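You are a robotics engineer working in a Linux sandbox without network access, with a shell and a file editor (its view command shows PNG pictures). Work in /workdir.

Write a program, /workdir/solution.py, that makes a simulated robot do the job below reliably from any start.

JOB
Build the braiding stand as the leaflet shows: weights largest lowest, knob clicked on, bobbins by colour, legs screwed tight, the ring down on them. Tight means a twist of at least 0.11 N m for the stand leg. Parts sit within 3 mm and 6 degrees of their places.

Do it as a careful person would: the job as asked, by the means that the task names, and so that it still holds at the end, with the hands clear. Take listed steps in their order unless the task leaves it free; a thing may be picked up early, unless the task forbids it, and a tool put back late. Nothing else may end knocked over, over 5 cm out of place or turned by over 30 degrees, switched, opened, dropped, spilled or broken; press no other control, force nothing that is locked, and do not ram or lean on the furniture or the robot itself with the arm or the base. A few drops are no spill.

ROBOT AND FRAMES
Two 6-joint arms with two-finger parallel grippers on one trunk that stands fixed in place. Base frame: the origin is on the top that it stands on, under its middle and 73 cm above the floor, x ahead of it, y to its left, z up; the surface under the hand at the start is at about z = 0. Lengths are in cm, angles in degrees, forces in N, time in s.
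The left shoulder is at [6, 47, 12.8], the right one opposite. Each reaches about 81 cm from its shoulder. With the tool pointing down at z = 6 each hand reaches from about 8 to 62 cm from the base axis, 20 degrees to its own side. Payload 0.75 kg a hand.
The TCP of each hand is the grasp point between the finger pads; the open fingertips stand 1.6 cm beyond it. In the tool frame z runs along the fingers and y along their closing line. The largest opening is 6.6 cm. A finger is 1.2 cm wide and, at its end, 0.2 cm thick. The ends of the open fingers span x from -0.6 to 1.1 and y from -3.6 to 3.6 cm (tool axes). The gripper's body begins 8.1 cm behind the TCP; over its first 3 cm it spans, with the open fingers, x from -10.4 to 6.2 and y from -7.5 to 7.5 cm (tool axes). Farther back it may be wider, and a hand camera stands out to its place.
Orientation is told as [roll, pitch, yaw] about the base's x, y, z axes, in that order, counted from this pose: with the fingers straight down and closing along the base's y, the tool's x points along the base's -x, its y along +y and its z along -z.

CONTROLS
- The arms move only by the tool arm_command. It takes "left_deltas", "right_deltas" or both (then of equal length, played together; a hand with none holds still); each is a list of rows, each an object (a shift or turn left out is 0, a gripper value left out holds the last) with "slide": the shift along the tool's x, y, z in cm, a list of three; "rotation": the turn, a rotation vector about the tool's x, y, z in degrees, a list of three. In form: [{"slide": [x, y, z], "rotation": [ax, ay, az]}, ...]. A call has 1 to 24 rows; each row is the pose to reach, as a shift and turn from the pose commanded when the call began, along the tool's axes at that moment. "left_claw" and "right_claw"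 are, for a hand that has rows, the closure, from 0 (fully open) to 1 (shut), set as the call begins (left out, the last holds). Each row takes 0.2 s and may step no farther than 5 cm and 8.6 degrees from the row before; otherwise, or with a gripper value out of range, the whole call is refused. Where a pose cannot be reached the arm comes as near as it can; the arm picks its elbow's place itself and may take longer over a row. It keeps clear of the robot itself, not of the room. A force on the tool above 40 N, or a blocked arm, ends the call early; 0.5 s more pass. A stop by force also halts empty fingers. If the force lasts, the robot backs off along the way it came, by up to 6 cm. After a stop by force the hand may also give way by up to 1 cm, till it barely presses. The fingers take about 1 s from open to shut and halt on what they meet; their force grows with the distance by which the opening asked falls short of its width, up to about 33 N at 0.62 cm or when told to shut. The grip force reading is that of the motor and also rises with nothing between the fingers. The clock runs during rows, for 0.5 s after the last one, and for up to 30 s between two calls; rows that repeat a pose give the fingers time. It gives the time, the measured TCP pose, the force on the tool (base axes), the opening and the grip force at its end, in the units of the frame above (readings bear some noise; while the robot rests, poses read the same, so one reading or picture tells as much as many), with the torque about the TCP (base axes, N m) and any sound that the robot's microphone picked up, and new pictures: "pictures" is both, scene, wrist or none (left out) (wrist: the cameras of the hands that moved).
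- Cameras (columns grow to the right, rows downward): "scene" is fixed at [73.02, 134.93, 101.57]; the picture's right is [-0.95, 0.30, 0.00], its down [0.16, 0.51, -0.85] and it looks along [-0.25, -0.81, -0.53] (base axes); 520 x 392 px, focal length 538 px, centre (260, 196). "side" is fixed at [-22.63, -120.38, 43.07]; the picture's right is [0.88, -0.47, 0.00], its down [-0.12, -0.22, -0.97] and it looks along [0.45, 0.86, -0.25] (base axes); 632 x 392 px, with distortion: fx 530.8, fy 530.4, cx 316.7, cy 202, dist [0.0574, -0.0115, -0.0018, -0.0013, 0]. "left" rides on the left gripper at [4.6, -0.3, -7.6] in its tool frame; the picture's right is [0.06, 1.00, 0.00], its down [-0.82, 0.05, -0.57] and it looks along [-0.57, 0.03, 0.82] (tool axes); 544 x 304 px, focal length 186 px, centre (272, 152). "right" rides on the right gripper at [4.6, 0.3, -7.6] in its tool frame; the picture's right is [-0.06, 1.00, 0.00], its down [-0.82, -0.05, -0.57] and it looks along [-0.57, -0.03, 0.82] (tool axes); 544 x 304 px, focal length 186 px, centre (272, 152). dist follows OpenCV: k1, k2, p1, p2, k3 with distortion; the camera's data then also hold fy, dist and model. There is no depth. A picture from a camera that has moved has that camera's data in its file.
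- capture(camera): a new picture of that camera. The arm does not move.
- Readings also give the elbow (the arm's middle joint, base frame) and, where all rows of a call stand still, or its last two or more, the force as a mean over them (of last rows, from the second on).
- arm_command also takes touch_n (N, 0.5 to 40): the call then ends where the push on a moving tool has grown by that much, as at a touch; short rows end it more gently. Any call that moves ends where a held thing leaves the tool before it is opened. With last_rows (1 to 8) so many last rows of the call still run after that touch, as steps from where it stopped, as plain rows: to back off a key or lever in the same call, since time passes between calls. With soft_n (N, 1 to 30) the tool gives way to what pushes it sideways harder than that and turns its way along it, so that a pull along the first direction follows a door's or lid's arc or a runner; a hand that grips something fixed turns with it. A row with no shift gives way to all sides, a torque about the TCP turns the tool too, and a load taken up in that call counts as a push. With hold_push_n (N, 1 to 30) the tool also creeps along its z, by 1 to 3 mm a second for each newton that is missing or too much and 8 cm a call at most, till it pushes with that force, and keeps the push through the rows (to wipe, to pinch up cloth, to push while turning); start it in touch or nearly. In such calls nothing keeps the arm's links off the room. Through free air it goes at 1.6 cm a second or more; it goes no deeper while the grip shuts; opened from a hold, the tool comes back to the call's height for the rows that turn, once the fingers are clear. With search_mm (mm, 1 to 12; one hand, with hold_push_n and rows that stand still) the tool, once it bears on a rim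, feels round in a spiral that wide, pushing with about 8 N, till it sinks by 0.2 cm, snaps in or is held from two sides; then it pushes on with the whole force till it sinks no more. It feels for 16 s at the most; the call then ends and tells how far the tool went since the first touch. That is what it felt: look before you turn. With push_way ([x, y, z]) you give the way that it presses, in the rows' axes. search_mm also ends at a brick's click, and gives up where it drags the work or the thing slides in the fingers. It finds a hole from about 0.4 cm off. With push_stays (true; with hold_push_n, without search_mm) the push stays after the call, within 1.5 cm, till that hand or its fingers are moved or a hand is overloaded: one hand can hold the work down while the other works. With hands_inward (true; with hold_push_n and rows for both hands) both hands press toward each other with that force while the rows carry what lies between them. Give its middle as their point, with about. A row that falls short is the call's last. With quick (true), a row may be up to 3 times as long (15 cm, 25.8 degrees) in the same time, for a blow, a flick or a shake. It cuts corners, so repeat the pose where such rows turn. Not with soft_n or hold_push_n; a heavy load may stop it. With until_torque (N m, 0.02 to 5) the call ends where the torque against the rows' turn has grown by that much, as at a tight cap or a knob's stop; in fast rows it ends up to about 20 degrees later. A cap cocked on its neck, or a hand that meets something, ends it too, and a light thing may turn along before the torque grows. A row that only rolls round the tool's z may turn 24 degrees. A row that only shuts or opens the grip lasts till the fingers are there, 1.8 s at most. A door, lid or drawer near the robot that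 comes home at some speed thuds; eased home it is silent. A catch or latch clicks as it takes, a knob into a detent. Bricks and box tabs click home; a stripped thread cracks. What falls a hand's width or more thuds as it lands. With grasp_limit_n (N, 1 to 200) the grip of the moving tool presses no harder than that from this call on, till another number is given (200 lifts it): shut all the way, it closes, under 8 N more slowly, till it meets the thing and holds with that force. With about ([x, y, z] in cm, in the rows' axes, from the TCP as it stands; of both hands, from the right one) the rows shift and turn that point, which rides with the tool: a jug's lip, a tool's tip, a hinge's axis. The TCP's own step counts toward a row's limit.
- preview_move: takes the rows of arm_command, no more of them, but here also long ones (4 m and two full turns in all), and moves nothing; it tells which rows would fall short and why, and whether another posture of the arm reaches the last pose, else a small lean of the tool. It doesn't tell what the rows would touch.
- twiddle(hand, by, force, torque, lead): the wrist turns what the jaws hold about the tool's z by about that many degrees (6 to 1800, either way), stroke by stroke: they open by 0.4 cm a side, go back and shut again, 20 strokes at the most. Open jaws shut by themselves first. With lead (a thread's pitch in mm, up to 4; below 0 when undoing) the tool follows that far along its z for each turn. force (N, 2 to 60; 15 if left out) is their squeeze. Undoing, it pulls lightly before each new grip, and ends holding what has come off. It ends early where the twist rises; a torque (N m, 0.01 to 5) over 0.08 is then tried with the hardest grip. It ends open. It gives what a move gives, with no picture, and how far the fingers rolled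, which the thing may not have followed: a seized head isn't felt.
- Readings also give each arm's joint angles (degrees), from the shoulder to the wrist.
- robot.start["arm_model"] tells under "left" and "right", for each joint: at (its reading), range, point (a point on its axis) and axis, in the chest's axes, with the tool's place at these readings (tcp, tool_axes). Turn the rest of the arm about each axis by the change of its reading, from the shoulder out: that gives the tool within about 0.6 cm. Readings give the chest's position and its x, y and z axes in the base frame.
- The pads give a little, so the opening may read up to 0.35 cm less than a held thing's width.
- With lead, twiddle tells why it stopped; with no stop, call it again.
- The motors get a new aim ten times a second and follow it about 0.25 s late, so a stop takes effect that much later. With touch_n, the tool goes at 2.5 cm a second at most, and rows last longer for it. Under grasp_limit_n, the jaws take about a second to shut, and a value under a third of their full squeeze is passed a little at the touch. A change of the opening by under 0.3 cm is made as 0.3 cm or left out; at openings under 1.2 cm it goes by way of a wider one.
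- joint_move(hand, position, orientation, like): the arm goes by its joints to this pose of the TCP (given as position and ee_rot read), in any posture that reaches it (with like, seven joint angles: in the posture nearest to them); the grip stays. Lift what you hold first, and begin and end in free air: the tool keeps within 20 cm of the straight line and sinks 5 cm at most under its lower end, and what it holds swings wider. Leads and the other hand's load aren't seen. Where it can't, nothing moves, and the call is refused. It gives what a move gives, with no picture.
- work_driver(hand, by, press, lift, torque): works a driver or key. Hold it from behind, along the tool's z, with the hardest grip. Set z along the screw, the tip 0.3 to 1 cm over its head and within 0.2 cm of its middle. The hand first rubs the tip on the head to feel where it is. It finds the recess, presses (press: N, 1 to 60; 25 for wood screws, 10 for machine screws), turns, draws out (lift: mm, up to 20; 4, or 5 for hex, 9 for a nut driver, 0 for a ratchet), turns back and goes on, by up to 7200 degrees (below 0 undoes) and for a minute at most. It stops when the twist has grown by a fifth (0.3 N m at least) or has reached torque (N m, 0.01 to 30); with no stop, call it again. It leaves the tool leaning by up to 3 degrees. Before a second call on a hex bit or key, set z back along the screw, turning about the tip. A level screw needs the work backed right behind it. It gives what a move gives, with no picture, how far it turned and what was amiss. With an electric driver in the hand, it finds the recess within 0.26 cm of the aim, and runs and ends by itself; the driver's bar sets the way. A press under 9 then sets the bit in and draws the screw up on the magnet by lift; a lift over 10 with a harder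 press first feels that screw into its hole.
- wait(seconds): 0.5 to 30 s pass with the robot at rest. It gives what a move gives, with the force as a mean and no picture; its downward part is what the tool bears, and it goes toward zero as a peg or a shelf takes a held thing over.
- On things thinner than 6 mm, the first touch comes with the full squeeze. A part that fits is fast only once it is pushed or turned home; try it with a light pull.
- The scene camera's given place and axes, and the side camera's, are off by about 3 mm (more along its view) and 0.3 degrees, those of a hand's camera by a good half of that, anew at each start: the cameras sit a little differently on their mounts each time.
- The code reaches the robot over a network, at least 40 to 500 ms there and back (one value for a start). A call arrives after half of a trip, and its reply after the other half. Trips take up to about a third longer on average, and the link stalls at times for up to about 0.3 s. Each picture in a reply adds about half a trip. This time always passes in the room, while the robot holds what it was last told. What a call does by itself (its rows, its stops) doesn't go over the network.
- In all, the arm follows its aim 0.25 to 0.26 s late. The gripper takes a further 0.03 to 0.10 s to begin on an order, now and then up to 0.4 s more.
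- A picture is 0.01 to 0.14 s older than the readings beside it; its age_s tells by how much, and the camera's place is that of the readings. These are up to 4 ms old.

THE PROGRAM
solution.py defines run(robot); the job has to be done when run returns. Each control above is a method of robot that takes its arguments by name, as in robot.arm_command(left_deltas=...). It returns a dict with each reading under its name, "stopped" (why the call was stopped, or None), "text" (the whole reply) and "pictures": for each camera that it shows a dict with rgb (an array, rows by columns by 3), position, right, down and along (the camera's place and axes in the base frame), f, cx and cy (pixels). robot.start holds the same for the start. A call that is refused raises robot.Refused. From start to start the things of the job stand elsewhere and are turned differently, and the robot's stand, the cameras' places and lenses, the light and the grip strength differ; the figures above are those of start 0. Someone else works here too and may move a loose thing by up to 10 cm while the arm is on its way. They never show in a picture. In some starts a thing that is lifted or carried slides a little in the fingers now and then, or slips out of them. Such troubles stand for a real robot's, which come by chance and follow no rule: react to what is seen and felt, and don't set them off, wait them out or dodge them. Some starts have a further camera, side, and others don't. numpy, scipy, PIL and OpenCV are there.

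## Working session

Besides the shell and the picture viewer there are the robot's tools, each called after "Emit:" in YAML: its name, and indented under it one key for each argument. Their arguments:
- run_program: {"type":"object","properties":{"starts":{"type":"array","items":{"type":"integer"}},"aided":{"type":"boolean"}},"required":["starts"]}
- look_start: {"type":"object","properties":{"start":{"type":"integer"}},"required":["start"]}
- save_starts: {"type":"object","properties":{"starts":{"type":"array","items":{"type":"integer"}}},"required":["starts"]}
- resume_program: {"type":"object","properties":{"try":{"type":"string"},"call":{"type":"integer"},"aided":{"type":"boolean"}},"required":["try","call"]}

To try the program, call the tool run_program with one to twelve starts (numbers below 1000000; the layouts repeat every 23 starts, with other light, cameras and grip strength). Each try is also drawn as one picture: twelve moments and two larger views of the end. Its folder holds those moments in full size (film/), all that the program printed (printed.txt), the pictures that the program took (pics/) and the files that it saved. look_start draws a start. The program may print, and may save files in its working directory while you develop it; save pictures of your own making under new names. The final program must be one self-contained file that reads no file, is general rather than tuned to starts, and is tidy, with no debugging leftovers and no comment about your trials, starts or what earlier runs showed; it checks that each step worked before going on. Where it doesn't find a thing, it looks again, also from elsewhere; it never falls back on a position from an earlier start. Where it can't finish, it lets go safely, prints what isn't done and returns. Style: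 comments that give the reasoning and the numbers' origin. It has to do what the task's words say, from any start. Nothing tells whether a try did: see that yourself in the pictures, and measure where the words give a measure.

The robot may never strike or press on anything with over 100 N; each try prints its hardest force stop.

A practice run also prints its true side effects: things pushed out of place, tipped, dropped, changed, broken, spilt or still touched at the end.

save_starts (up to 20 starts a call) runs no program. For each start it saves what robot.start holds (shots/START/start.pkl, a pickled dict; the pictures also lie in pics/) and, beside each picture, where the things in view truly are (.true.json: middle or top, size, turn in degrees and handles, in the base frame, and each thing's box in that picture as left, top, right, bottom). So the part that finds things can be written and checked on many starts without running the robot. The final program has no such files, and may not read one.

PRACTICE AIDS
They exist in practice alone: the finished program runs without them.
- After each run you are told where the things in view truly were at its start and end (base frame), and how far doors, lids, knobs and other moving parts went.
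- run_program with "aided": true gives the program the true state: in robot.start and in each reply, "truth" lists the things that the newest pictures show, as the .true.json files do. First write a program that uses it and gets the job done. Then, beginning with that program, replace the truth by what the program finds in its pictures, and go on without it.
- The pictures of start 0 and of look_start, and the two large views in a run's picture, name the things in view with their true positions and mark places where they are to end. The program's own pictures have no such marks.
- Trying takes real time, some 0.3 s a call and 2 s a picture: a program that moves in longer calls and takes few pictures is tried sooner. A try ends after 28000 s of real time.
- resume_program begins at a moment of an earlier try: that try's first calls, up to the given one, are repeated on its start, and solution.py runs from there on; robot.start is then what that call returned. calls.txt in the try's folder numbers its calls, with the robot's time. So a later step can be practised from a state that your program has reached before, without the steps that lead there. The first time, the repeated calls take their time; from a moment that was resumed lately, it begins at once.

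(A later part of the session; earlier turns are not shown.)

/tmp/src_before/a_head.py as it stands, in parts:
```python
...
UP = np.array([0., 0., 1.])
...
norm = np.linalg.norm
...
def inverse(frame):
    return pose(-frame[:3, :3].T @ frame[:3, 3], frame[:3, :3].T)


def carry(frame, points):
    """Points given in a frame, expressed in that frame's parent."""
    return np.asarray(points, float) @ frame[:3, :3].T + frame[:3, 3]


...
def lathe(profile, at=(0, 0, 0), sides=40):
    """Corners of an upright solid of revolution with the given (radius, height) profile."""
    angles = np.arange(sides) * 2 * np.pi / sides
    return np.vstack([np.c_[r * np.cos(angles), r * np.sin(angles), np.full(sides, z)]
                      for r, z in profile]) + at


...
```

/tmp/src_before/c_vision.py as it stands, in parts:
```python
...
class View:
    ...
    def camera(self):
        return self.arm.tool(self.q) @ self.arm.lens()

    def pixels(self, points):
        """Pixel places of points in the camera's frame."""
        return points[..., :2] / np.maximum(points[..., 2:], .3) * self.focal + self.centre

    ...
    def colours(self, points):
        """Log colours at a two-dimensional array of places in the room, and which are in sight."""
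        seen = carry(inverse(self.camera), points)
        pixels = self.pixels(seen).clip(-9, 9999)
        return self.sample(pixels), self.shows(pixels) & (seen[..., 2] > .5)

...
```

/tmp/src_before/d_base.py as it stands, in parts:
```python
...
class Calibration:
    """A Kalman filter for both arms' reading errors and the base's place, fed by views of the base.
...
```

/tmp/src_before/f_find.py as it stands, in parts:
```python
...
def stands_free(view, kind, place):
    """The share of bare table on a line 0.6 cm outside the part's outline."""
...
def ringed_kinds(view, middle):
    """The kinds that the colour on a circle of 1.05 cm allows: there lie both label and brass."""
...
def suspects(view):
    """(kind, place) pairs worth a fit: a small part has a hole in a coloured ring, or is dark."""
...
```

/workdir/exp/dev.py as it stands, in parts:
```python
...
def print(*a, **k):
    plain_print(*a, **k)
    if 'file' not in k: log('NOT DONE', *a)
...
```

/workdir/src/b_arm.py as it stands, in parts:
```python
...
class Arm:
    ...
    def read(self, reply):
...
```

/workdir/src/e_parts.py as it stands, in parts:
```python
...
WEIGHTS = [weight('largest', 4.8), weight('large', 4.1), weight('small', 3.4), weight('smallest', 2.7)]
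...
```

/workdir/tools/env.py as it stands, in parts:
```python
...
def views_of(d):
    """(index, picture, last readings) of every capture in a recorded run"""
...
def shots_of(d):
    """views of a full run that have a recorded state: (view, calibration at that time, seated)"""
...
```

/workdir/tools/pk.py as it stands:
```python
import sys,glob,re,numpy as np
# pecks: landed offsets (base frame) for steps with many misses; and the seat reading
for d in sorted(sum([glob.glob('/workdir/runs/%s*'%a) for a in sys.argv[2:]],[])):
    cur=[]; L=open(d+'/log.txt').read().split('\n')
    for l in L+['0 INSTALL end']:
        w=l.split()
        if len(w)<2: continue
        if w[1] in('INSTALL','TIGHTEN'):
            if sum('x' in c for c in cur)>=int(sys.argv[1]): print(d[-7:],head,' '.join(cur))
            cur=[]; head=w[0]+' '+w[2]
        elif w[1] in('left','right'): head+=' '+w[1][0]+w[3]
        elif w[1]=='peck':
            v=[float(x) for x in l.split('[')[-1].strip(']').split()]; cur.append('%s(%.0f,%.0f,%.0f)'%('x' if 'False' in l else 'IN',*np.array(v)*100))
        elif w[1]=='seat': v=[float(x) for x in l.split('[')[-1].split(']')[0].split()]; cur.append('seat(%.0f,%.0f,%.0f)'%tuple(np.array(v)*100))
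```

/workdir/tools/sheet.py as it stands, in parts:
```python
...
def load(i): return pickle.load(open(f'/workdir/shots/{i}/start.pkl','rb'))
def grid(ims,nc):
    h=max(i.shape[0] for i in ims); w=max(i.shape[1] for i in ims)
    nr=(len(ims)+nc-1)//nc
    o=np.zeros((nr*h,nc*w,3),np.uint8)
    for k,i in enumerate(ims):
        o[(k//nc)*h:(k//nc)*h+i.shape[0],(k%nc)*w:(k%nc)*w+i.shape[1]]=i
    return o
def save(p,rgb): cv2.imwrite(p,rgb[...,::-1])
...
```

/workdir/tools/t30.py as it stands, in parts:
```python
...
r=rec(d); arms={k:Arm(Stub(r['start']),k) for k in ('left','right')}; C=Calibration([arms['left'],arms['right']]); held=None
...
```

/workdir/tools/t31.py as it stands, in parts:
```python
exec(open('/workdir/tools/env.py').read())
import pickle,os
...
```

```bash
cd /workdir; cat > /tmp/a.py <<'E'
import pickle,numpy as np
np.set_printoptions(precision=2,suppress=True,linewidth=200)
R=[r for r in pickle.load(open('/tmp/pecks.pkl','rb')) if r['kind']=='leg']
steps=sorted({(r['d'],r['step']) for r in R})
for s in steps:
    S=[r for r in R if (r['d'],r['step'])==s]
    if len(S)>1:
        f=lambda j:np.array([[(r['path'][j][:2]-r['aside'])@r['out'],r['out'][0]*(r['path'][j][1]-r['aside'][1])-r['out'][1]*(r['path'][j][0]-r['aside'][0])] for r in S]).mean(0)
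        print(s,len(S),S[0]['q'].round(0),'poise end',f(0),'nudge',f(1),'last',f(-1),'calls %.0f'%np.mean([r['calls'] for r in S]))
E
python3 /tmp/a.py; awk '$1>=738 && $1<=850' runs/025_start57/log.txt | grep -E "lean|grip|load|peck" | cut -c1-130 | head -12; python3 tools/t30.py 025_start57 810 834
```

```text
('start47', 442) 2 [-60.  44.  43.  -0.  76.   8.] poise end [ 0.04 -0.04] nudge [-0.05 -0.  ] last [0.02 0.02] calls 7
('start52', 462) 11 [-59.  41.  47.   2.  73.   2.] poise end [0.1  0.02] nudge [-0.02  0.04] last [0.02 0.01] calls 7
('start54', 541) 2 [-73.  38.  50.  -1.  87.  -5.] poise end [ 0.17 -0.02] nudge [0.02 0.04] last [-0.09 -0.02] calls 6
('start57', 559) 2 [-66.  40.  47.  -1.  85.  -1.] poise end [0.06 0.06] nudge [-0.02  0.07] last [0.06 0.12] calls 12
('start57', 737) 15 [-60.  29.  64.  -3.  87. -11.] poise end [0.08 0.11] nudge [-0.02  0.19] last [0.04 0.19] calls 12
('start58', 613) 11 [-65.  46.  36.  -1.  95.   7.] poise end [0.07 0.06] nudge [-0.02  0.18] last [0.12 0.18] calls 10
('start58', 906) 2 [-62.  30.  64.   1.  90.  11.] poise end [0.06 0.08] nudge [-0.07  0.22] last [-0.12  0.16] calls 10
('start66', 546) 2 [-68.  35.  58.   3.  69.  -2.] poise end [0.06 0.03] nudge [0.07 0.02] last [-0.    0.04] calls 8
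 753   left lean 0 [-51.29 -11.04 122.44   0.26  66.48  -5.99] [-62.26  27.33  69.52   0.26  80.95 -12.81]
 763  grip 2.06 [-0.29  0.    0.04 -0.96 -1.49  0.18]
 766   load 0.92 156 [ 0.03  0.12 -0.03 -0.04 -0.08  0.  ] 2.06
 768   load 0.90 153 [ 0.   -0.01 -0.    0.06  0.    0.  ] 2.06
 779  peck [-0. -0.] False [ 0.3   0.04 -0.  ]
 781   load 0.95 162 [ 0.09 -0.09 -0.01  0.54  0.49 -0.  ] 2.06
 794  peck [-0. -0.] False [ 0.2   0.1  -0.01]
 796   load 0.95 162 [ 0.06 -0.04  0.01  0.22  0.43 -0.  ] 2.06
 809  peck [-0. -0.] False [ 0.24  0.16 -0.03]
 811   load 0.91 155 [ 0.01 -0.02 -0.01  0.13 -0.03 -0.  ] 2.06
 819  peck [-0. -0.] False [ 0.15  0.14 -0.03]
 821   load 0.88 152 [ 0.   -0.   -0.    0.04  0.02 -0.  ] 2.06
810 9 [ 21.  11. 433.] tilt [6.5 4.4] dq [-0.05 -0.85 -0.06 -0.01  0.26 -0.14] F [ 2. -3. -2.] 
812 9 [ 41.  -1. 441.] tilt [6.6 5.1] dq [ 0.36 -0.02 -0.03 -0.38 -0.31  0.62] F [ 1. -0. -1.]  poise 0.34 0.81
813 9 [ 18.  -9. 450.] tilt [7.1 5.4] dq [ 0.13 -0.07  0.05 -0.65  0.15  0.22] F [ 2. -3. -0.]  poise 0.09 0.90
814 9 [ 16.  12. 455.] tilt [7.4 5.3] dq [ 0.21 -0.06  0.02 -0.12  0.36  0.18] F [ 3. -4.  0.]  poise 0.25 0.95
815 9 [ 32.   2. 456.] tilt [7.4 5.6] dq [ 0.2  -0.    0.01 -0.19 -0.3   0.18] F [ 0. -2. -1.]  poise 0.27 0.96
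816 9 [ 18. -17. 459.] tilt [7.8 6.2] dq [ 0.14 -0.04  0.13 -0.65 -0.22  0.21] F [ 2. -3. -1.]  poise 0.09 0.99
817 6 [ 18.   9. 369.] tilt [8.3 5.2] dq [0.11 1.   0.09 0.13 0.02 0.1 ] F [-3.  4. -1.] 
818 2 [ 18.  14. 358.] tilt [8.4 5.1] dq [0.03 0.11 0.02 0.01 0.03 0.02] F [-2.  4.  1.] 
819 2 [ 15.  14. 357.] tilt [8.6 5. ] dq [ 0.03  0.21 -0.31 -0.09  0.29  0.05] F [-4.  7.  3.]  PECK -0. -0.
820 9 [ 32.   7. 442.] tilt [7.9 5.6] dq [-0.02 -0.89 -0.22  0.19  0.19 -0.03] F [  7. -10.   1.] 
822 9 [ 31.   2. 440.] tilt [8.3 6.1] dq [ 0.32 -0.09  0.3  -0.6  -0.28  0.2 ] F [ 2. -3. -0.]  poise 0.29 0.80
823 9 [ 17.   2. 443.] tilt [8.8 6.3] dq [ 0.21 -0.06  0.15 -0.53  0.07  0.27] F [ 4. -5. -0.]  poise 0.18 0.83
824 9 [ 27.   5. 448.] tilt [8.9 6.5] dq [ 0.23 -0.03 -0.02 -0.19  0.    0.42] F [ 3. -4.  0.]  poise 0.27 0.88
825 9 [  7.  -3. 468.] tilt [9.4 6.8] dq [ 0.14 -0.01 -0.23 -0.61  0.41 -0.21] F [ 3. -5. -0.]  poise 0.11 1.08
826 5 [ 23.   4. 443.] tilt [9.4 6.7] dq [ 0.13  0.21  0.1   0.1  -0.23  0.19] F [-3.  2.  0.]  poise 0.24 0.83
827 9 [ 21. -10. 450.] tilt [9.7 7.2] dq [ 0.25  0.    0.   -0.6  -0.11  0.71] F [ 2. -3. -1.]  poise 0.15 0.90
828 9 [ 26.   5. 452.] tilt [10.   7.2] dq [ 0.3   0.01 -0.01 -0.22  0.22 -0.02] F [ 1. -4.  1.]  poise 0.26 0.92
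829 9 [ 23.   3. 468.] tilt [10.4  7.6] dq [ 0.27 -0.04 -0.12 -0.51  0.21  0.48] F [-1.  1. -1.]  poise 0.22 1.08
830 5 [ 26.  14. 416.] tilt [10.6  7.1] dq [ 0.03  0.56  0.05  0.14 -0.09  0.02] F [-1.  2. -0.]  poise 0.32 0.56
831 9 [ 22.  -2. 422.] tilt [10.9  7.6] dq [ 0.14  0.01 -0.02 -0.49 -0.13 -0.  ] F [ 3. -3.  1.]  poise 0.20 0.62
832 9 [ 22.   6. 424.] tilt [11.2  7.7] dq [ 0.29 -0.03  0.1  -0.35  0.1   0.7 ] F [ 4. -5.  2.]  poise 0.24 0.64
833 9 [ 24.  12. 410.] tilt [11.5  8. ] dq [ 0.28 -0.03  0.4  -0.35 -0.27  0.13] F [ 2. -2. -1.]  poise 0.28 0.50
834 9 [ 26.  18. 417.] tilt [11.7  8.2] dq [ 0.29 -0.03  0.01 -0.35  0.12  0.09] F [ 5. -5.  1.]  poise 0.35 0.57
```

```bash
cd /workdir; python3 tools/pk.py 0 025 024 | grep -E " leg " | sed -E 's/x\([^)]*\) /x/g' | sort -k4,4V | awk '{printf "%s %s %s %s %s %s\n",$1,$2,$4,$5,$6,$7}' | paste - - | column -t; for k in "lar|sma" kno "yel|red|gre|blu" ring; do python3 tools/pk.py 0 025 024 | grep -v start61| grep -E " ($k)" | python3 -c "
import sys,re,numpy as np
R=[(int(l.split()[3][1:]),[int(x) for x in re.findall(r'IN\(([^)]*)\)',l)[-1].split(',')]) for l in sys.stdin if 'IN(' in l]
for lo,hi in ((0,1),(1,16),(16,30)):
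    e=np.array([np.hypot(*r[1][:2]) for r in R if lo<=r[0]<hi])
    if len(e): print('$k',lo,len(e),'IN offset median %.0f p90 %.0f max %.0f'%(np.median(e),np.percentile(e,90),e.max()))
"; done
```

```text
bash: column: command not found
Traceback (most recent call last):
  File "/workdir/tools/pk.py", line 9, in <module>
    if sum('x' in c for c in cur)>=int(sys.argv[1]): print(d[-7:],head,' '.join(cur))
                                                                  ^^^^
NameError: name 'head' is not defined
Traceback (most recent call last):
  File "/workdir/tools/pk.py", line 9, in <module>
    if sum('x' in c for c in cur)>=int(sys.argv[1]): print(d[-7:],head,' '.join(cur))
                                                                  ^^^^
NameError: name 'head' is not defined
Traceback (most recent call last):
  File "/workdir/tools/pk.py", line 9, in <module>
    if sum('x' in c for c in cur)>=int(sys.argv[1]): print(d[-7:],head,' '.join(cur))
                                                                  ^^^^
NameError: name 'head' is not defined
Traceback (most recent call last):
  File "/workdir/tools/pk.py", line 9, in <module>
    if sum('x' in c for c in cur)>=int(sys.argv[1]): print(d[-7:],head,' '.join(cur))
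                                                                  ^^^^
NameError: name 'head' is not defined
Traceback (most recent call last):
  File "/workdir/tools/pk.py", line 9, in <module>
    if sum('x' in c for c in cur)>=int(sys.argv[1]): print(d[-7:],head,' '.join(cur))
                                                                  ^^^^
NameError: name 'head' is not defined
```

```bash
cd /workdir; sed -i 's/if sum(.x. in c for c in cur)>=/if cur and sum("x" in c for c in cur)>=/' tools/pk.py; python3 tools/pk.py 0 025 024 | grep -E " leg " | sed -E 's/x\([^)]*\) /x/g' | sort -k4,4V | awk '{printf "%s %s %s %s %s %s\n",substr($1,6),$2,$4,$5,$6,$7}' | paste - - - ; for k in "lar|sma" kno "yel|red|gre|blu" ring; do python3 tools/pk.py 0 025 | grep -v start61| grep -E " ($k)" | python3 -c "
import sys,re,numpy as np
R=[(int(l.split()[3][1:]),[int(x) for x in re.findall(r'IN\(([^)]*)\)',l)[-1].split(',')]) for l in sys.stdin if 'IN(' in l]
for lo,hi in ((0,1),(1,16),(16,30)):
    e=np.array([np.hypot(*r[1][:2]) for r in R if lo<=r[0]<hi])
    if len(e): print('$k',lo,len(e),'IN offset median %.0f p90 %.0f max %.0f'%(np.median(e),np.percentile(e,90),e.max()))
"; done
```

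```text
10 1195 l0 IN(-6,-5,-82) seat(1,1,-7) 	10 1276 l0 IN(-25,-19,-69) seat(-3,0,6) 	10 1352 l0 IN(-31,-21,-100) seat(1,-1,4) 
10 1427 l0 xIN(-8,-24,-94) seat(-4,-3,4) 	47 675 l0 IN(-28,-14,-87) seat(-1,-2,7) 	48 808 l0 IN(16,7,-79) seat(2,1,9) 
52 799 l0 IN(-22,-13,-96) seat(-3,1,5) 	54 627 l0 IN(-1,11,-81) seat(-2,-1,7) 	54 706 l0 IN(-20,31,-96) seat(-5,-0,-2) 
57 738 l0 xxxxxxxxxxxxxxIN(-15,11,-74) seat(-3,1,4) 	58 907 l0 xIN(-22,-2,-75) seat(13,-8,-28) 	59 714 l0 IN(-19,-14,-96) seat(-13,-7,8) 
59 789 l0 IN(-9,-23,-91) seat(1,-4,2) 	59 862 l0 IN(-19,-30,-89) seat(-0,-3,9) 	66 720 l0 IN(-26,-10,-95) seat(-1,-2,5) 
47 527 l8 IN(-27,-7,-92) seat(-4,-2,7) 	47 605 l8 IN(-28,-12,-90) seat(-2,-1,9) 	48 723 l8 IN(18,8,-76) seat(-6,-2,3) 
52 725 l8 IN(-18,-12,-71) seat(-1,0,8) 	54 542 l8 xIN(-28,23,-96) seat(-7,7,3) 	57 560 l8 xIN(-9,-1,-83) seat(-7,-2,25) 
57 663 l8 l8 IN(-17,11,-92) seat(-0,0,6)	58 614 l8 xxxxxxxxxxIN(-25,-6,-71) seat(10,-0,24) 	58 822 l8 IN(-6,3,-88) seat(2,-1,2) 
59 639 l8 IN(-20,-23,-88) seat(-1,-2,8) 	66 639 l8 IN(-11,-6,-87) seat(0,1,-7) 	48 644 l15 IN(12,11,-79) seat(2,3,1) 
52 647 l15 IN(-7,0,-93) seat(33,6,3) 	54 468 l15 IN(-10,23,-83) seat(-6,5,13) 	66 547 l15 xIN(-21,-5,-92) seat(-3,-3,5) 
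47 443 l20 xIN(-18,-1,-97) seat(5,2,0) 	52 463 l20 xxxxxxxxIN(7,-1,-76) seat(47,22,-5) xIN(-11,-17,-86)	57 472 l20 IN(-11,6,-72) seat(30,36,1) 
58 530 l20 IN(-16,5,-75) seat(1,-3,-2) 	66 465 l20 IN(-23,1,-108) seat(-0,6,-1) 	48 565 l24 IN(11,-5,-96) seat(-1,1,-5) 
lar|sma 0 30 IN offset median 6 p90 9 max 12
lar|sma 1 8 IN offset median 8 p90 10 max 11
lar|sma 16 4 IN offset median 3 p90 5 max 5
kno 0 6 IN offset median 5 p90 12 max 14
kno 1 2 IN offset median 13 p90 14 max 14
kno 16 1 IN offset median 15 p90 15 max 15
yel|red|gre|blu 0 34 IN offset median 7 p90 9 max 17
yel|red|gre|blu 1 24 IN offset median 7 p90 16 max 22
yel|red|gre|blu 16 7 IN offset median 10 p90 17 max 19
ring 0 6 IN offset median 9 p90 13 max 13
ring 1 2 IN offset median 10 p90 12 max 12
```

```bash
cd /workdir; f(){ awk -v a=$2 -v b=$3 '$1>=a && $1<=b' runs/025_start$1/log.txt | grep -E "grip|load|base|peck|seat|FAIL|lean|stroke" | cut -c1-120 | head -$4; echo; }; f 52 555 600 20; f 52 647 700 12; f 57 472 530 12; python3 - <<'E'
import sys; sys.path[:0]=['/workdir/tools']
from sheet import *
import glob
def pick(s,n): return cv2.resize(cv2.imread(min(glob.glob('/workdir/runs/025_start%d/s*_load.jpg'%s),key=lambda f:abs(int(f.split('/')[-1][1:5])-n)))[:500,:,::-1],None,fx=.7,fy=.7,interpolation=cv2.INTER_AREA)
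save('/workdir/view/a.png',grid([pick(52,572),pick(52,596),pick(52,675),pick(57,508)],2))
E
```

```text
 555   load 0.84 198 [ 0.05  0.   -0.02 -0.02  0.22 -0.  ] 2.05
 555   base 0.96 87 [ 0.01  0.02  0.01 -0.01  0.03 -0.03]
 567  peck [0.2  0.08] True [ 0.07 -0.01 -0.76]
 572   load 0.80 185 [-0.4   0.02  0.16 -0.1  -2.41 -0.  ] 2.05
 572   base 0.96 89 [-0.01 -0.03 -0.04 -0.   -0.02  0.02]
 572  seat [ 0.47  0.22 -0.05] 
 572 FAILURE the leg does not reach its seat
 575   base 0.97 120 [ 0.17 -0.08 -0.08  0.01  0.63 -0.5 ]
 577   load 0.84 195 [ 0.18 -0.08 -0.09  0.28 -0.21 -0.  ] 2.05
 577   base 0.95 76 [-0.   -0.05 -0.02  0.01 -0.03  0.02]
 579   load 0.80 187 [ 0.02 -0.02  0.01  0.09  0.04 -0.  ] 2.05
 579   base 0.96 85 [ 0.01  0.01  0.    0.    0.02 -0.02]
 585  peck [-0. -0.] False [0.04 0.13 0.02]
 587   load 0.78 185 [ 0.09 -0.   -0.03  0.02  0.63 -0.  ] 2.05
 587   base 0.95 83 [ 0.01 -0.04 -0.01  0.02 -0.02  0.02]
 592  peck [-0.   -0.04] True [-0.11 -0.17 -0.86]
 596   load 0.81 187 [-0.31  0.12  0.11 -0.49 -2.32  0.  ] 2.05
 596   base 0.96 91 [ 0.    0.03  0.06  0.01 -0.13  0.11]
 596  seat [0.   0.01 0.1 ] 

 647   left lean 15 [-32.92 -28.61 140.18 -10.46  58.82  46.36] [-65.82  35.54  58.32   2.94  72.16  -7.17]
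 658  grip 2.05 [-0.29  0.   -0.13 -2.1  -2.11 -0.25]
 662   load 0.55 121 [ 0.04  0.35 -0.02 -1.45  1.96  0.  ] 2.05
 662   load 0.55 117 [ 0.03  0.35  0.07 -1.72  0.62  0.  ] 2.05
 662   base 0.95 143 [-0.2   0.1   0.04 -0.01 -0.77  0.78]
 664   load 0.50 108 [-0.   -0.01 -0.13  0.5  -0.04  0.  ] 2.05
 664   load 0.50 108 [ 0.   -0.01  0.19  0.06  3.25  0.  ] 2.05
 664   base 0.90 128 [ 0.01 -0.01 -0.03 -0.02  0.04  0.01]
 671  peck [-0. -0.] True [-0.07  0.   -0.93]
 674   load 0.63 142 [-0.21  0.33 -0.16 -1.15 -1.78 -0.  ] 2.13
 674   load 0.80 180 [-0.56  0.24 -0.26 -0.18 -6.22 -0.  ] 2.13
 674   base 0.92 121 [ 0.07 -0.02 -0.05 -0.01 -0.06  0.1 ]

 472   left lean 20 [-32.97 -45.25 150.83  -4.99  53.13  14.55] [-59.02  36.95  57.74  -1.31  63.11   4.18]
 489  grip 2.06 [-0.36  0.    0.04  2.22 -2.36 -2.16]
 493   load 0.30 71 [-0.03  0.01  0.11 -0.49  0.23  0.  ] 2.06
 493   load 0.36 79 [-0.01 -0.02  0.92 -0.08  5.13 -0.  ] 2.06
 493   base 0.96 91 [ 0.02 -0.05  0.06  0.08  0.    0.02]
 495   load 0.29 68 [-0.03 -0.02  0.13 -0.31  0.31 -0.  ] 2.06
 495   load 0.36 84 [-0.02 -0.03  1.05 -0.43  6.2   0.  ] 2.06
 495   base 0.96 89 [ 0.    0.01  0.02  0.01 -0.02  0.02]
 503  peck [-0. -0.] True [-0.11  0.06 -0.72]
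 508   load 0.38 81 [-0.17 -0.48  0.06  2.09 -0.81 -0.  ] 2.07
 508   load 0.41 82 [-0.19 -0.54  0.76  2.41  2.15 -0.  ] 2.07
 508   base 0.96 93 [-0.09 -0.01 -0.   -0.   -0.21  0.17]
```

View /workdir/view/a.png

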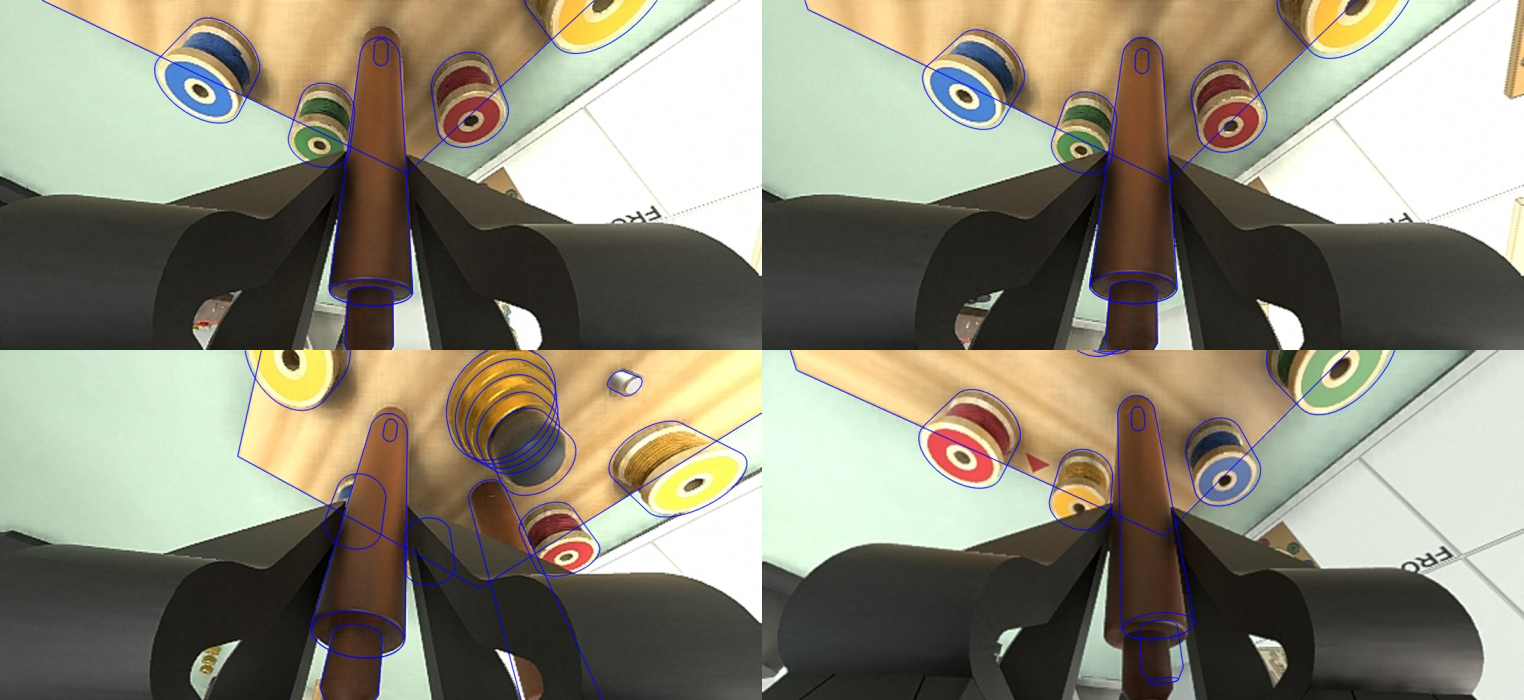

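```bash
cd /workdir; f(){ awk -v a=$2 -v b=$3 '$1>=a && $1<=b' runs/025_start$1/log.txt | grep -E "grip|load|base|peck|seat|FAIL|lean|stroke|board|stop" | cut -c1-120 | head -$4; echo; }; f 61 85 130 22; f 61 355 412 30; python3 - <<'E'
import sys; sys.path[:0]=['/workdir/tools']
from sheet import *
import glob
def pick(s,n): return cv2.resize(cv2.imread(min(glob.glob('/workdir/runs/025_start%d/s*_load.jpg'%s),key=lambda f:abs(int(f.split('/')[-1][1:5])-n)))[:500,:,::-1],None,fx=.6,fy=.6,interpolation=cv2.INTER_AREA)
save('/workdir/view/a.png',grid([pick(61,113),pick(61,363),pick(61,372),pick(61,380)],2))
E
```

```text
  85  peck [-0. -0.] True [ 0.03 -0.05 -0.86]
  88   load 0.76 179 [-0.04 -0.01  0.07 -0.63 -3.27 -0.  ] 4.74
  88   base 0.77 412 [ 0.    0.01 -0.01  0.16  0.1   0.06]
  88  seat [-0.09  0.03  0.04] 
  91   right lean 0 [38.29 27.64 91.91 -5.01 60.96  2.92] [ 59.76  42.87  57.75  -5.01  79.89 -20.5 ]
 101  grip 3.94 [-0.17  0.    0.04  0.35 -0.84 -0.  ]
 104   load 0.87 167 [ 0.    0.05  0.02 -0.06  0.23  0.  ] 3.94
 104   base 0.83 247 [-0.02 -0.02 -0.01  0.01  0.01 -0.  ]
 106   load 0.88 169 [ 0.    0.   -0.01  0.39  0.02 -0.  ] 3.94
 106   base 0.83 265 [-0.01 -0.02  0.    0.02  0.01 -0.04]
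 111  peck [-0. -0.] True [ 0.06 -0.06 -0.98]
 114   load 0.81 158 [ 0.35 -0.   -0.52  0.24  3.78  0.  ] 3.92
 114   base 0.81 344 [ 0.03  0.02 -0.    0.08 -0.01  0.04]
 114  seat [ 0.39 -0.09  0.55] 
 114 FAILURE the large weight does not reach its seat
 117 board [34.5 -1.   0. ] 0.61
 117   base 0.94 194 [-0.06 -0.07 -0.06  0.    0.05 -0.04]
 119   load 0.86 164 [-0.4   0.    0.46  0.23 -4.72 -0.  ] 3.92
 119   base 0.89 260 [-0.    0.08  0.03 -0.01 -0.05  0.04]
 121   load 0.84 161 [-0.02 -0.    0.02  0.17 -0.81  0.  ] 3.92
 121   base 0.83 264 [ 0.    0.03  0.01 -0.02  0.    0.01]
 127  peck [-0. -0.] True [-0.01  0.01 -1.03]

 360  grip 2.83 [-0.13  0.    0.01  0.03 -0.53  0.09]
 363   load 0.50 143 [-0.36  0.06  0.6  -0.05  0.31 -0.  ] 2.91
 363   load 0.73 223 [ -0.29   0.05   0.19   0.17 -10.9    0.  ] 2.91
 363   base 0.97 162 [ 0.02 -0.04  0.03  0.08 -0.03  0.07]
 365   load 0.85 252 [-0.4   0.02  0.28 -0.42 -3.94 -0.  ] 2.91
 365   base 0.00 0 [ 0.  0.  0. -0.  0.  0.]
 365 FAILURE the base is not where it was
 368 board [34.5 -1.   0. ] 0.64
 368   base 0.94 149 [-0.11 -0.07 -0.06  0.01 -0.08  0.06]
 370   load 0.83 247 [-0.03  0.01 -0.   -0.25 -0.34 -0.  ] 2.9
 370   base 0.92 151 [ 0.1   0.1   0.04 -0.    0.02 -0.07]
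 372   load 0.82 241 [ 0.   -0.   -0.03  0.03  0.02 -0.  ] 2.9
 372   base 0.15 25 [ 0.03  0.01  0.01  0.   -0.01 -0.  ]
 372 FAILURE the base is not where it was
 375 board [34.5 -0.5  0. ] 0.44
 375   base 0.86 136 [ 0.1  -0.32 -0.22  0.02 -0.62  0.67]
 377   load 0.84 248 [ 0.    0.    0.01  0.04  0.22 -0.  ] 2.9
 377   base 0.90 160 [ 0.03 -0.04  0.05  0.06  0.06 -0.12]
 379   load 0.79 233 [-0.08 -0.05 -0.07  0.99 -1.51 -0.  ] 2.88
 379   base 0.88 146 [ 0.01 -0.02  0.05  0.02 -0.04 -0.05]
 394  peck [-0. -0.] True [ 2.15 -0.92 -1.54]
 399   load 0.82 240 [ 0.11 -0.01 -0.26 -0.04  2.02  0.  ] 2.82
 399   base 0.42 72 [ 0.12  0.21  0.13  0.    0.34 -0.5 ]
 399  seat [ 1.82 -0.65  0.79] 
 399 FAILURE the green bobbin does not reach its seat
 400 ** stopped: stopped in row 7 (right hand): the arm was blocked; the commanded pose is now the measured one heard: N
 402 ** stopped: stopped in row 4 (right hand): the arm was blocked; the commanded pose is now the measured one heard: N
 402 FAILURE the right arm was stopped: stopped in row 4 (right hand): the arm was blocked; the commanded pose is now th
 403 ** stopped: stopped in row 4 (right hand): the arm was blocked; the commanded pose is now the measured one heard: N
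 405 ** stopped: stopped in row 6 (right hand): the arm was blocked; the commanded pose is now the measured one heard: N
```

View /workdir/view/a.png

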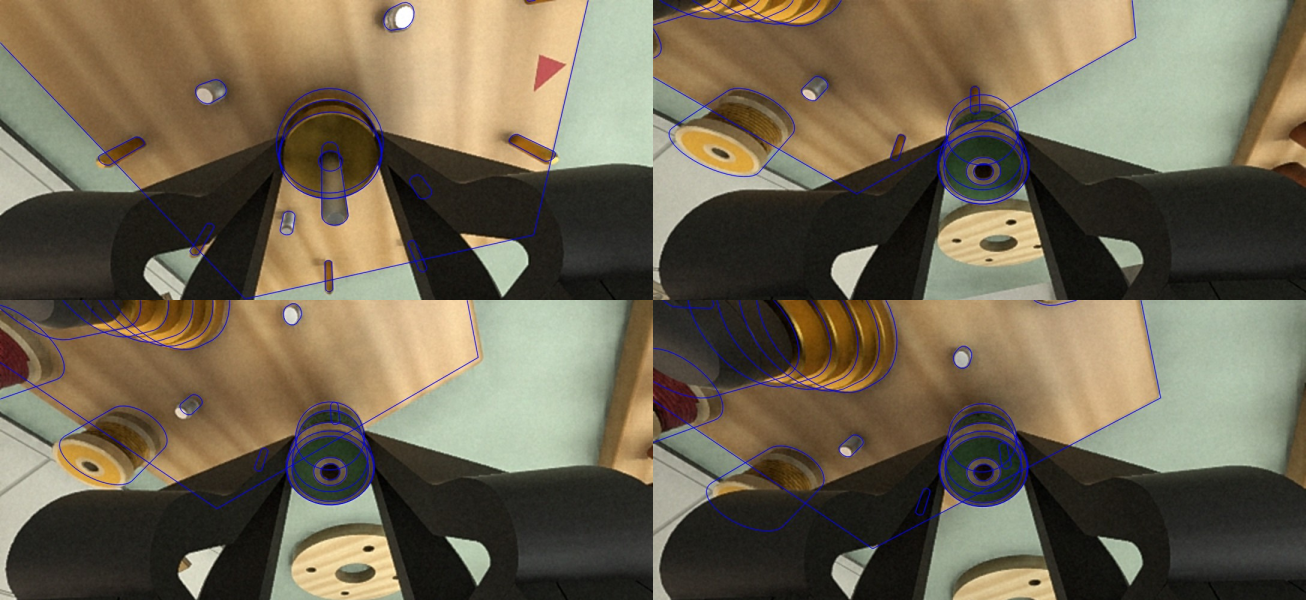

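```bash
cd /workdir; cat > /tmp/a.py <<'E'
exec(open('/workdir/tools/env.py').read())
ims=[]
for d,at,lo,n in (('025_start55',(17.4,-10.7,1.7),240,9),('025_start53',(36,-7.9,2.8),130,3)):
    r,arms,vs=views_of('runs/'+d); C=Calibration([arms['left'],arms['right']]); C.state[:]=r['states'][min(k for k in r['states'] if k>lo-10)]['state']
    V=[v for v in vs if v.i>lo and v.colours(lathe([(2,0)],at,8)[None])[1].all()]; V.sort(key=lambda v:norm(v.camera[:3,3]-at)); U=[]
    for v in V:
        if all(norm(v.camera[:3,3]-u.camera[:3,3])>7 for u in U): U.append(v)
    for v in U[:n]:
        c=carry(inverse(v.camera),at); p=v.pixels(c); w=int(3.8*v.focal/c[2])
        o=cv2.resize(cv2.getRectSubPix(v.rgb,(2*w,2*w),tuple(p.astype(float))),(240,240),interpolation=cv2.INTER_CUBIC)
        cv2.putText(o,'%d %s'%(v.i,(v.camera[:3,3]-at).round(0)),(2,12),0,.4,(255,0,255)); ims.append(o)
save('view/a.png',tile(ims,6))
E
python3 /tmp/a.py; awk '$1>=60 && $1<=140' runs/025_start58/log.txt | grep -E "close|lean" | cut -c1-100 | head; awk '$1>=270 && $1<=520' runs/025_start55/log.txt | grep -E "close|move|INST" | cut -c1-100 | head -20
```

```text
  64   right lean 0 [ 87.43   4.35 128.5   -1.06  48.16  -7.15] [ 60.21  42.71  60.54  -1.06  77.77 
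  66   close largest weight 0.92 230 [  7.48 -17.19  -0.1 ]
  66   close large weight 0.36 80 [  7.81 -17.21   0.13]
  66   close yellow bobbin 0.29 115 [  7.21 -18.16   0.29]
  66   close largest weight 0.31 40 [13.52 -7.07 -0.02]
  66   close small weight 0.25 47 [  6.33 -17.69  -0.05]
  66   close smallest weight 0.26 41 [  6.44 -17.47  -0.02]
  66   close large weight 0.18 41 [  6.93 -18.     0.  ]
  66   close largest weight 0.16 40 [  6.79 -17.6    0.02]
  66   close yellow bobbin 0.13 49 [  6.94 -18.56   0.01]
 279 INSTALL yellow bobbin [ 3.1  -9.21  2.2 ]
 373  move 76.2 relay 79.5 [48.36 16.05  0.02]
 375   close yellow bobbin 0.09 34 [41.91 26.06  0.02]
 498  move 75.1 relay 78.4 [48.33 16.04  0.02]
```

View /workdir/view/a.png

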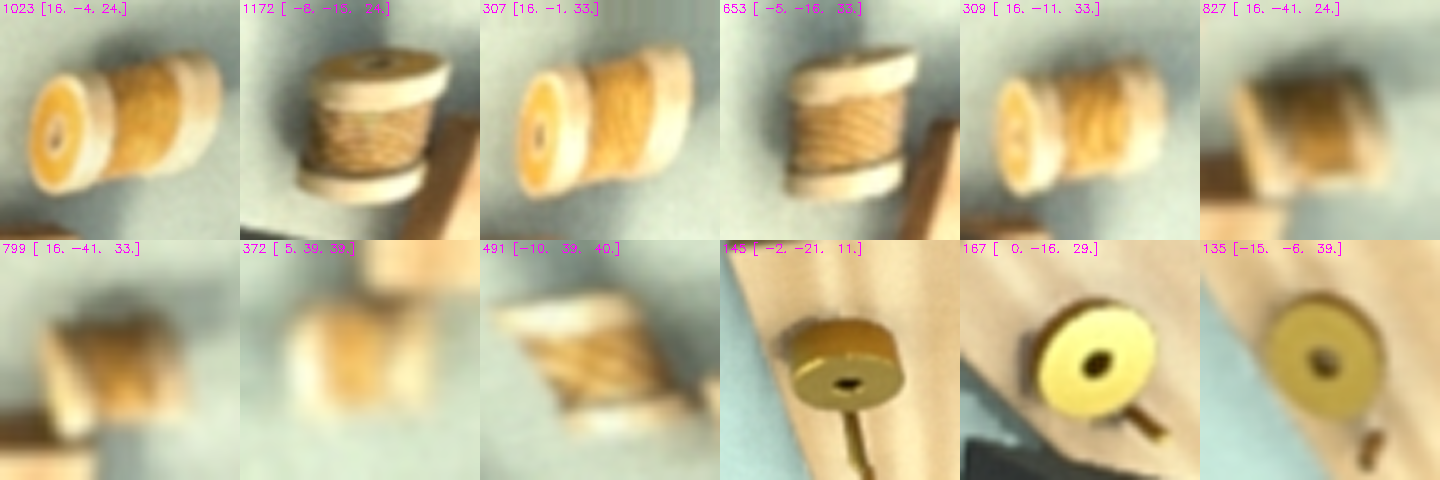

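```bash
cd /workdir; cat > /tmp/a.py <<'E'
exec(open('/workdir/tools/env.py').read())
ims=[]
for v,C,se in shots_of('runs/025_start58'):
    if v.i in (66,90,138):
        k=WEIGHTS[0]; at=np.array([7.2,-17.3,0]); print(v.i,v.table,stands_free(v,k,at),[x.name for x in ringed_kinds(v,at+1.2*UP)],[(a.name,b) for a,b in suspects(v)][:3],v.camera[:3,3])
        ims.append(v.rgb)
    if v.i>140: break
save('view/a.png',tile(ims,3))
E
python3 /tmp/a.py
```

```text
66 [5.39 5.46 5.38] 0.993103448275862 [] [('yellow bobbin', array([19.95,  8.22,  0.  ])), ('largest weight', array([14.35, -4.46,  0.  ])), ('yellow bobbin', array([12.85, -7.94,  0.  ]))] [  6.94 -21.66  13.08]
90 [5.45 5.52 5.44] 0.9927007299270073 [] [('largest weight', array([14.34, -4.53,  0.  ])), ('yellow bobbin', array([12.86, -7.87,  0.  ])), ('yellow bobbin', array([19.84,  3.58,  0.  ]))] [  6.56 -22.05  13.78]
138 [5.39 5.46 5.38] 0.9927007299270073 ['largest weight', 'large weight', 'small weight', 'smallest weight', 'yellow bobbin'] [('largest weight', array([14.34, -4.49,  0.  ])), ('yellow bobbin', array([12.86, -7.91,  0.  ])), ('largest weight', array([  7.26, -17.33,   0.  ]))] [  6.64 -22.23  13.66]
```

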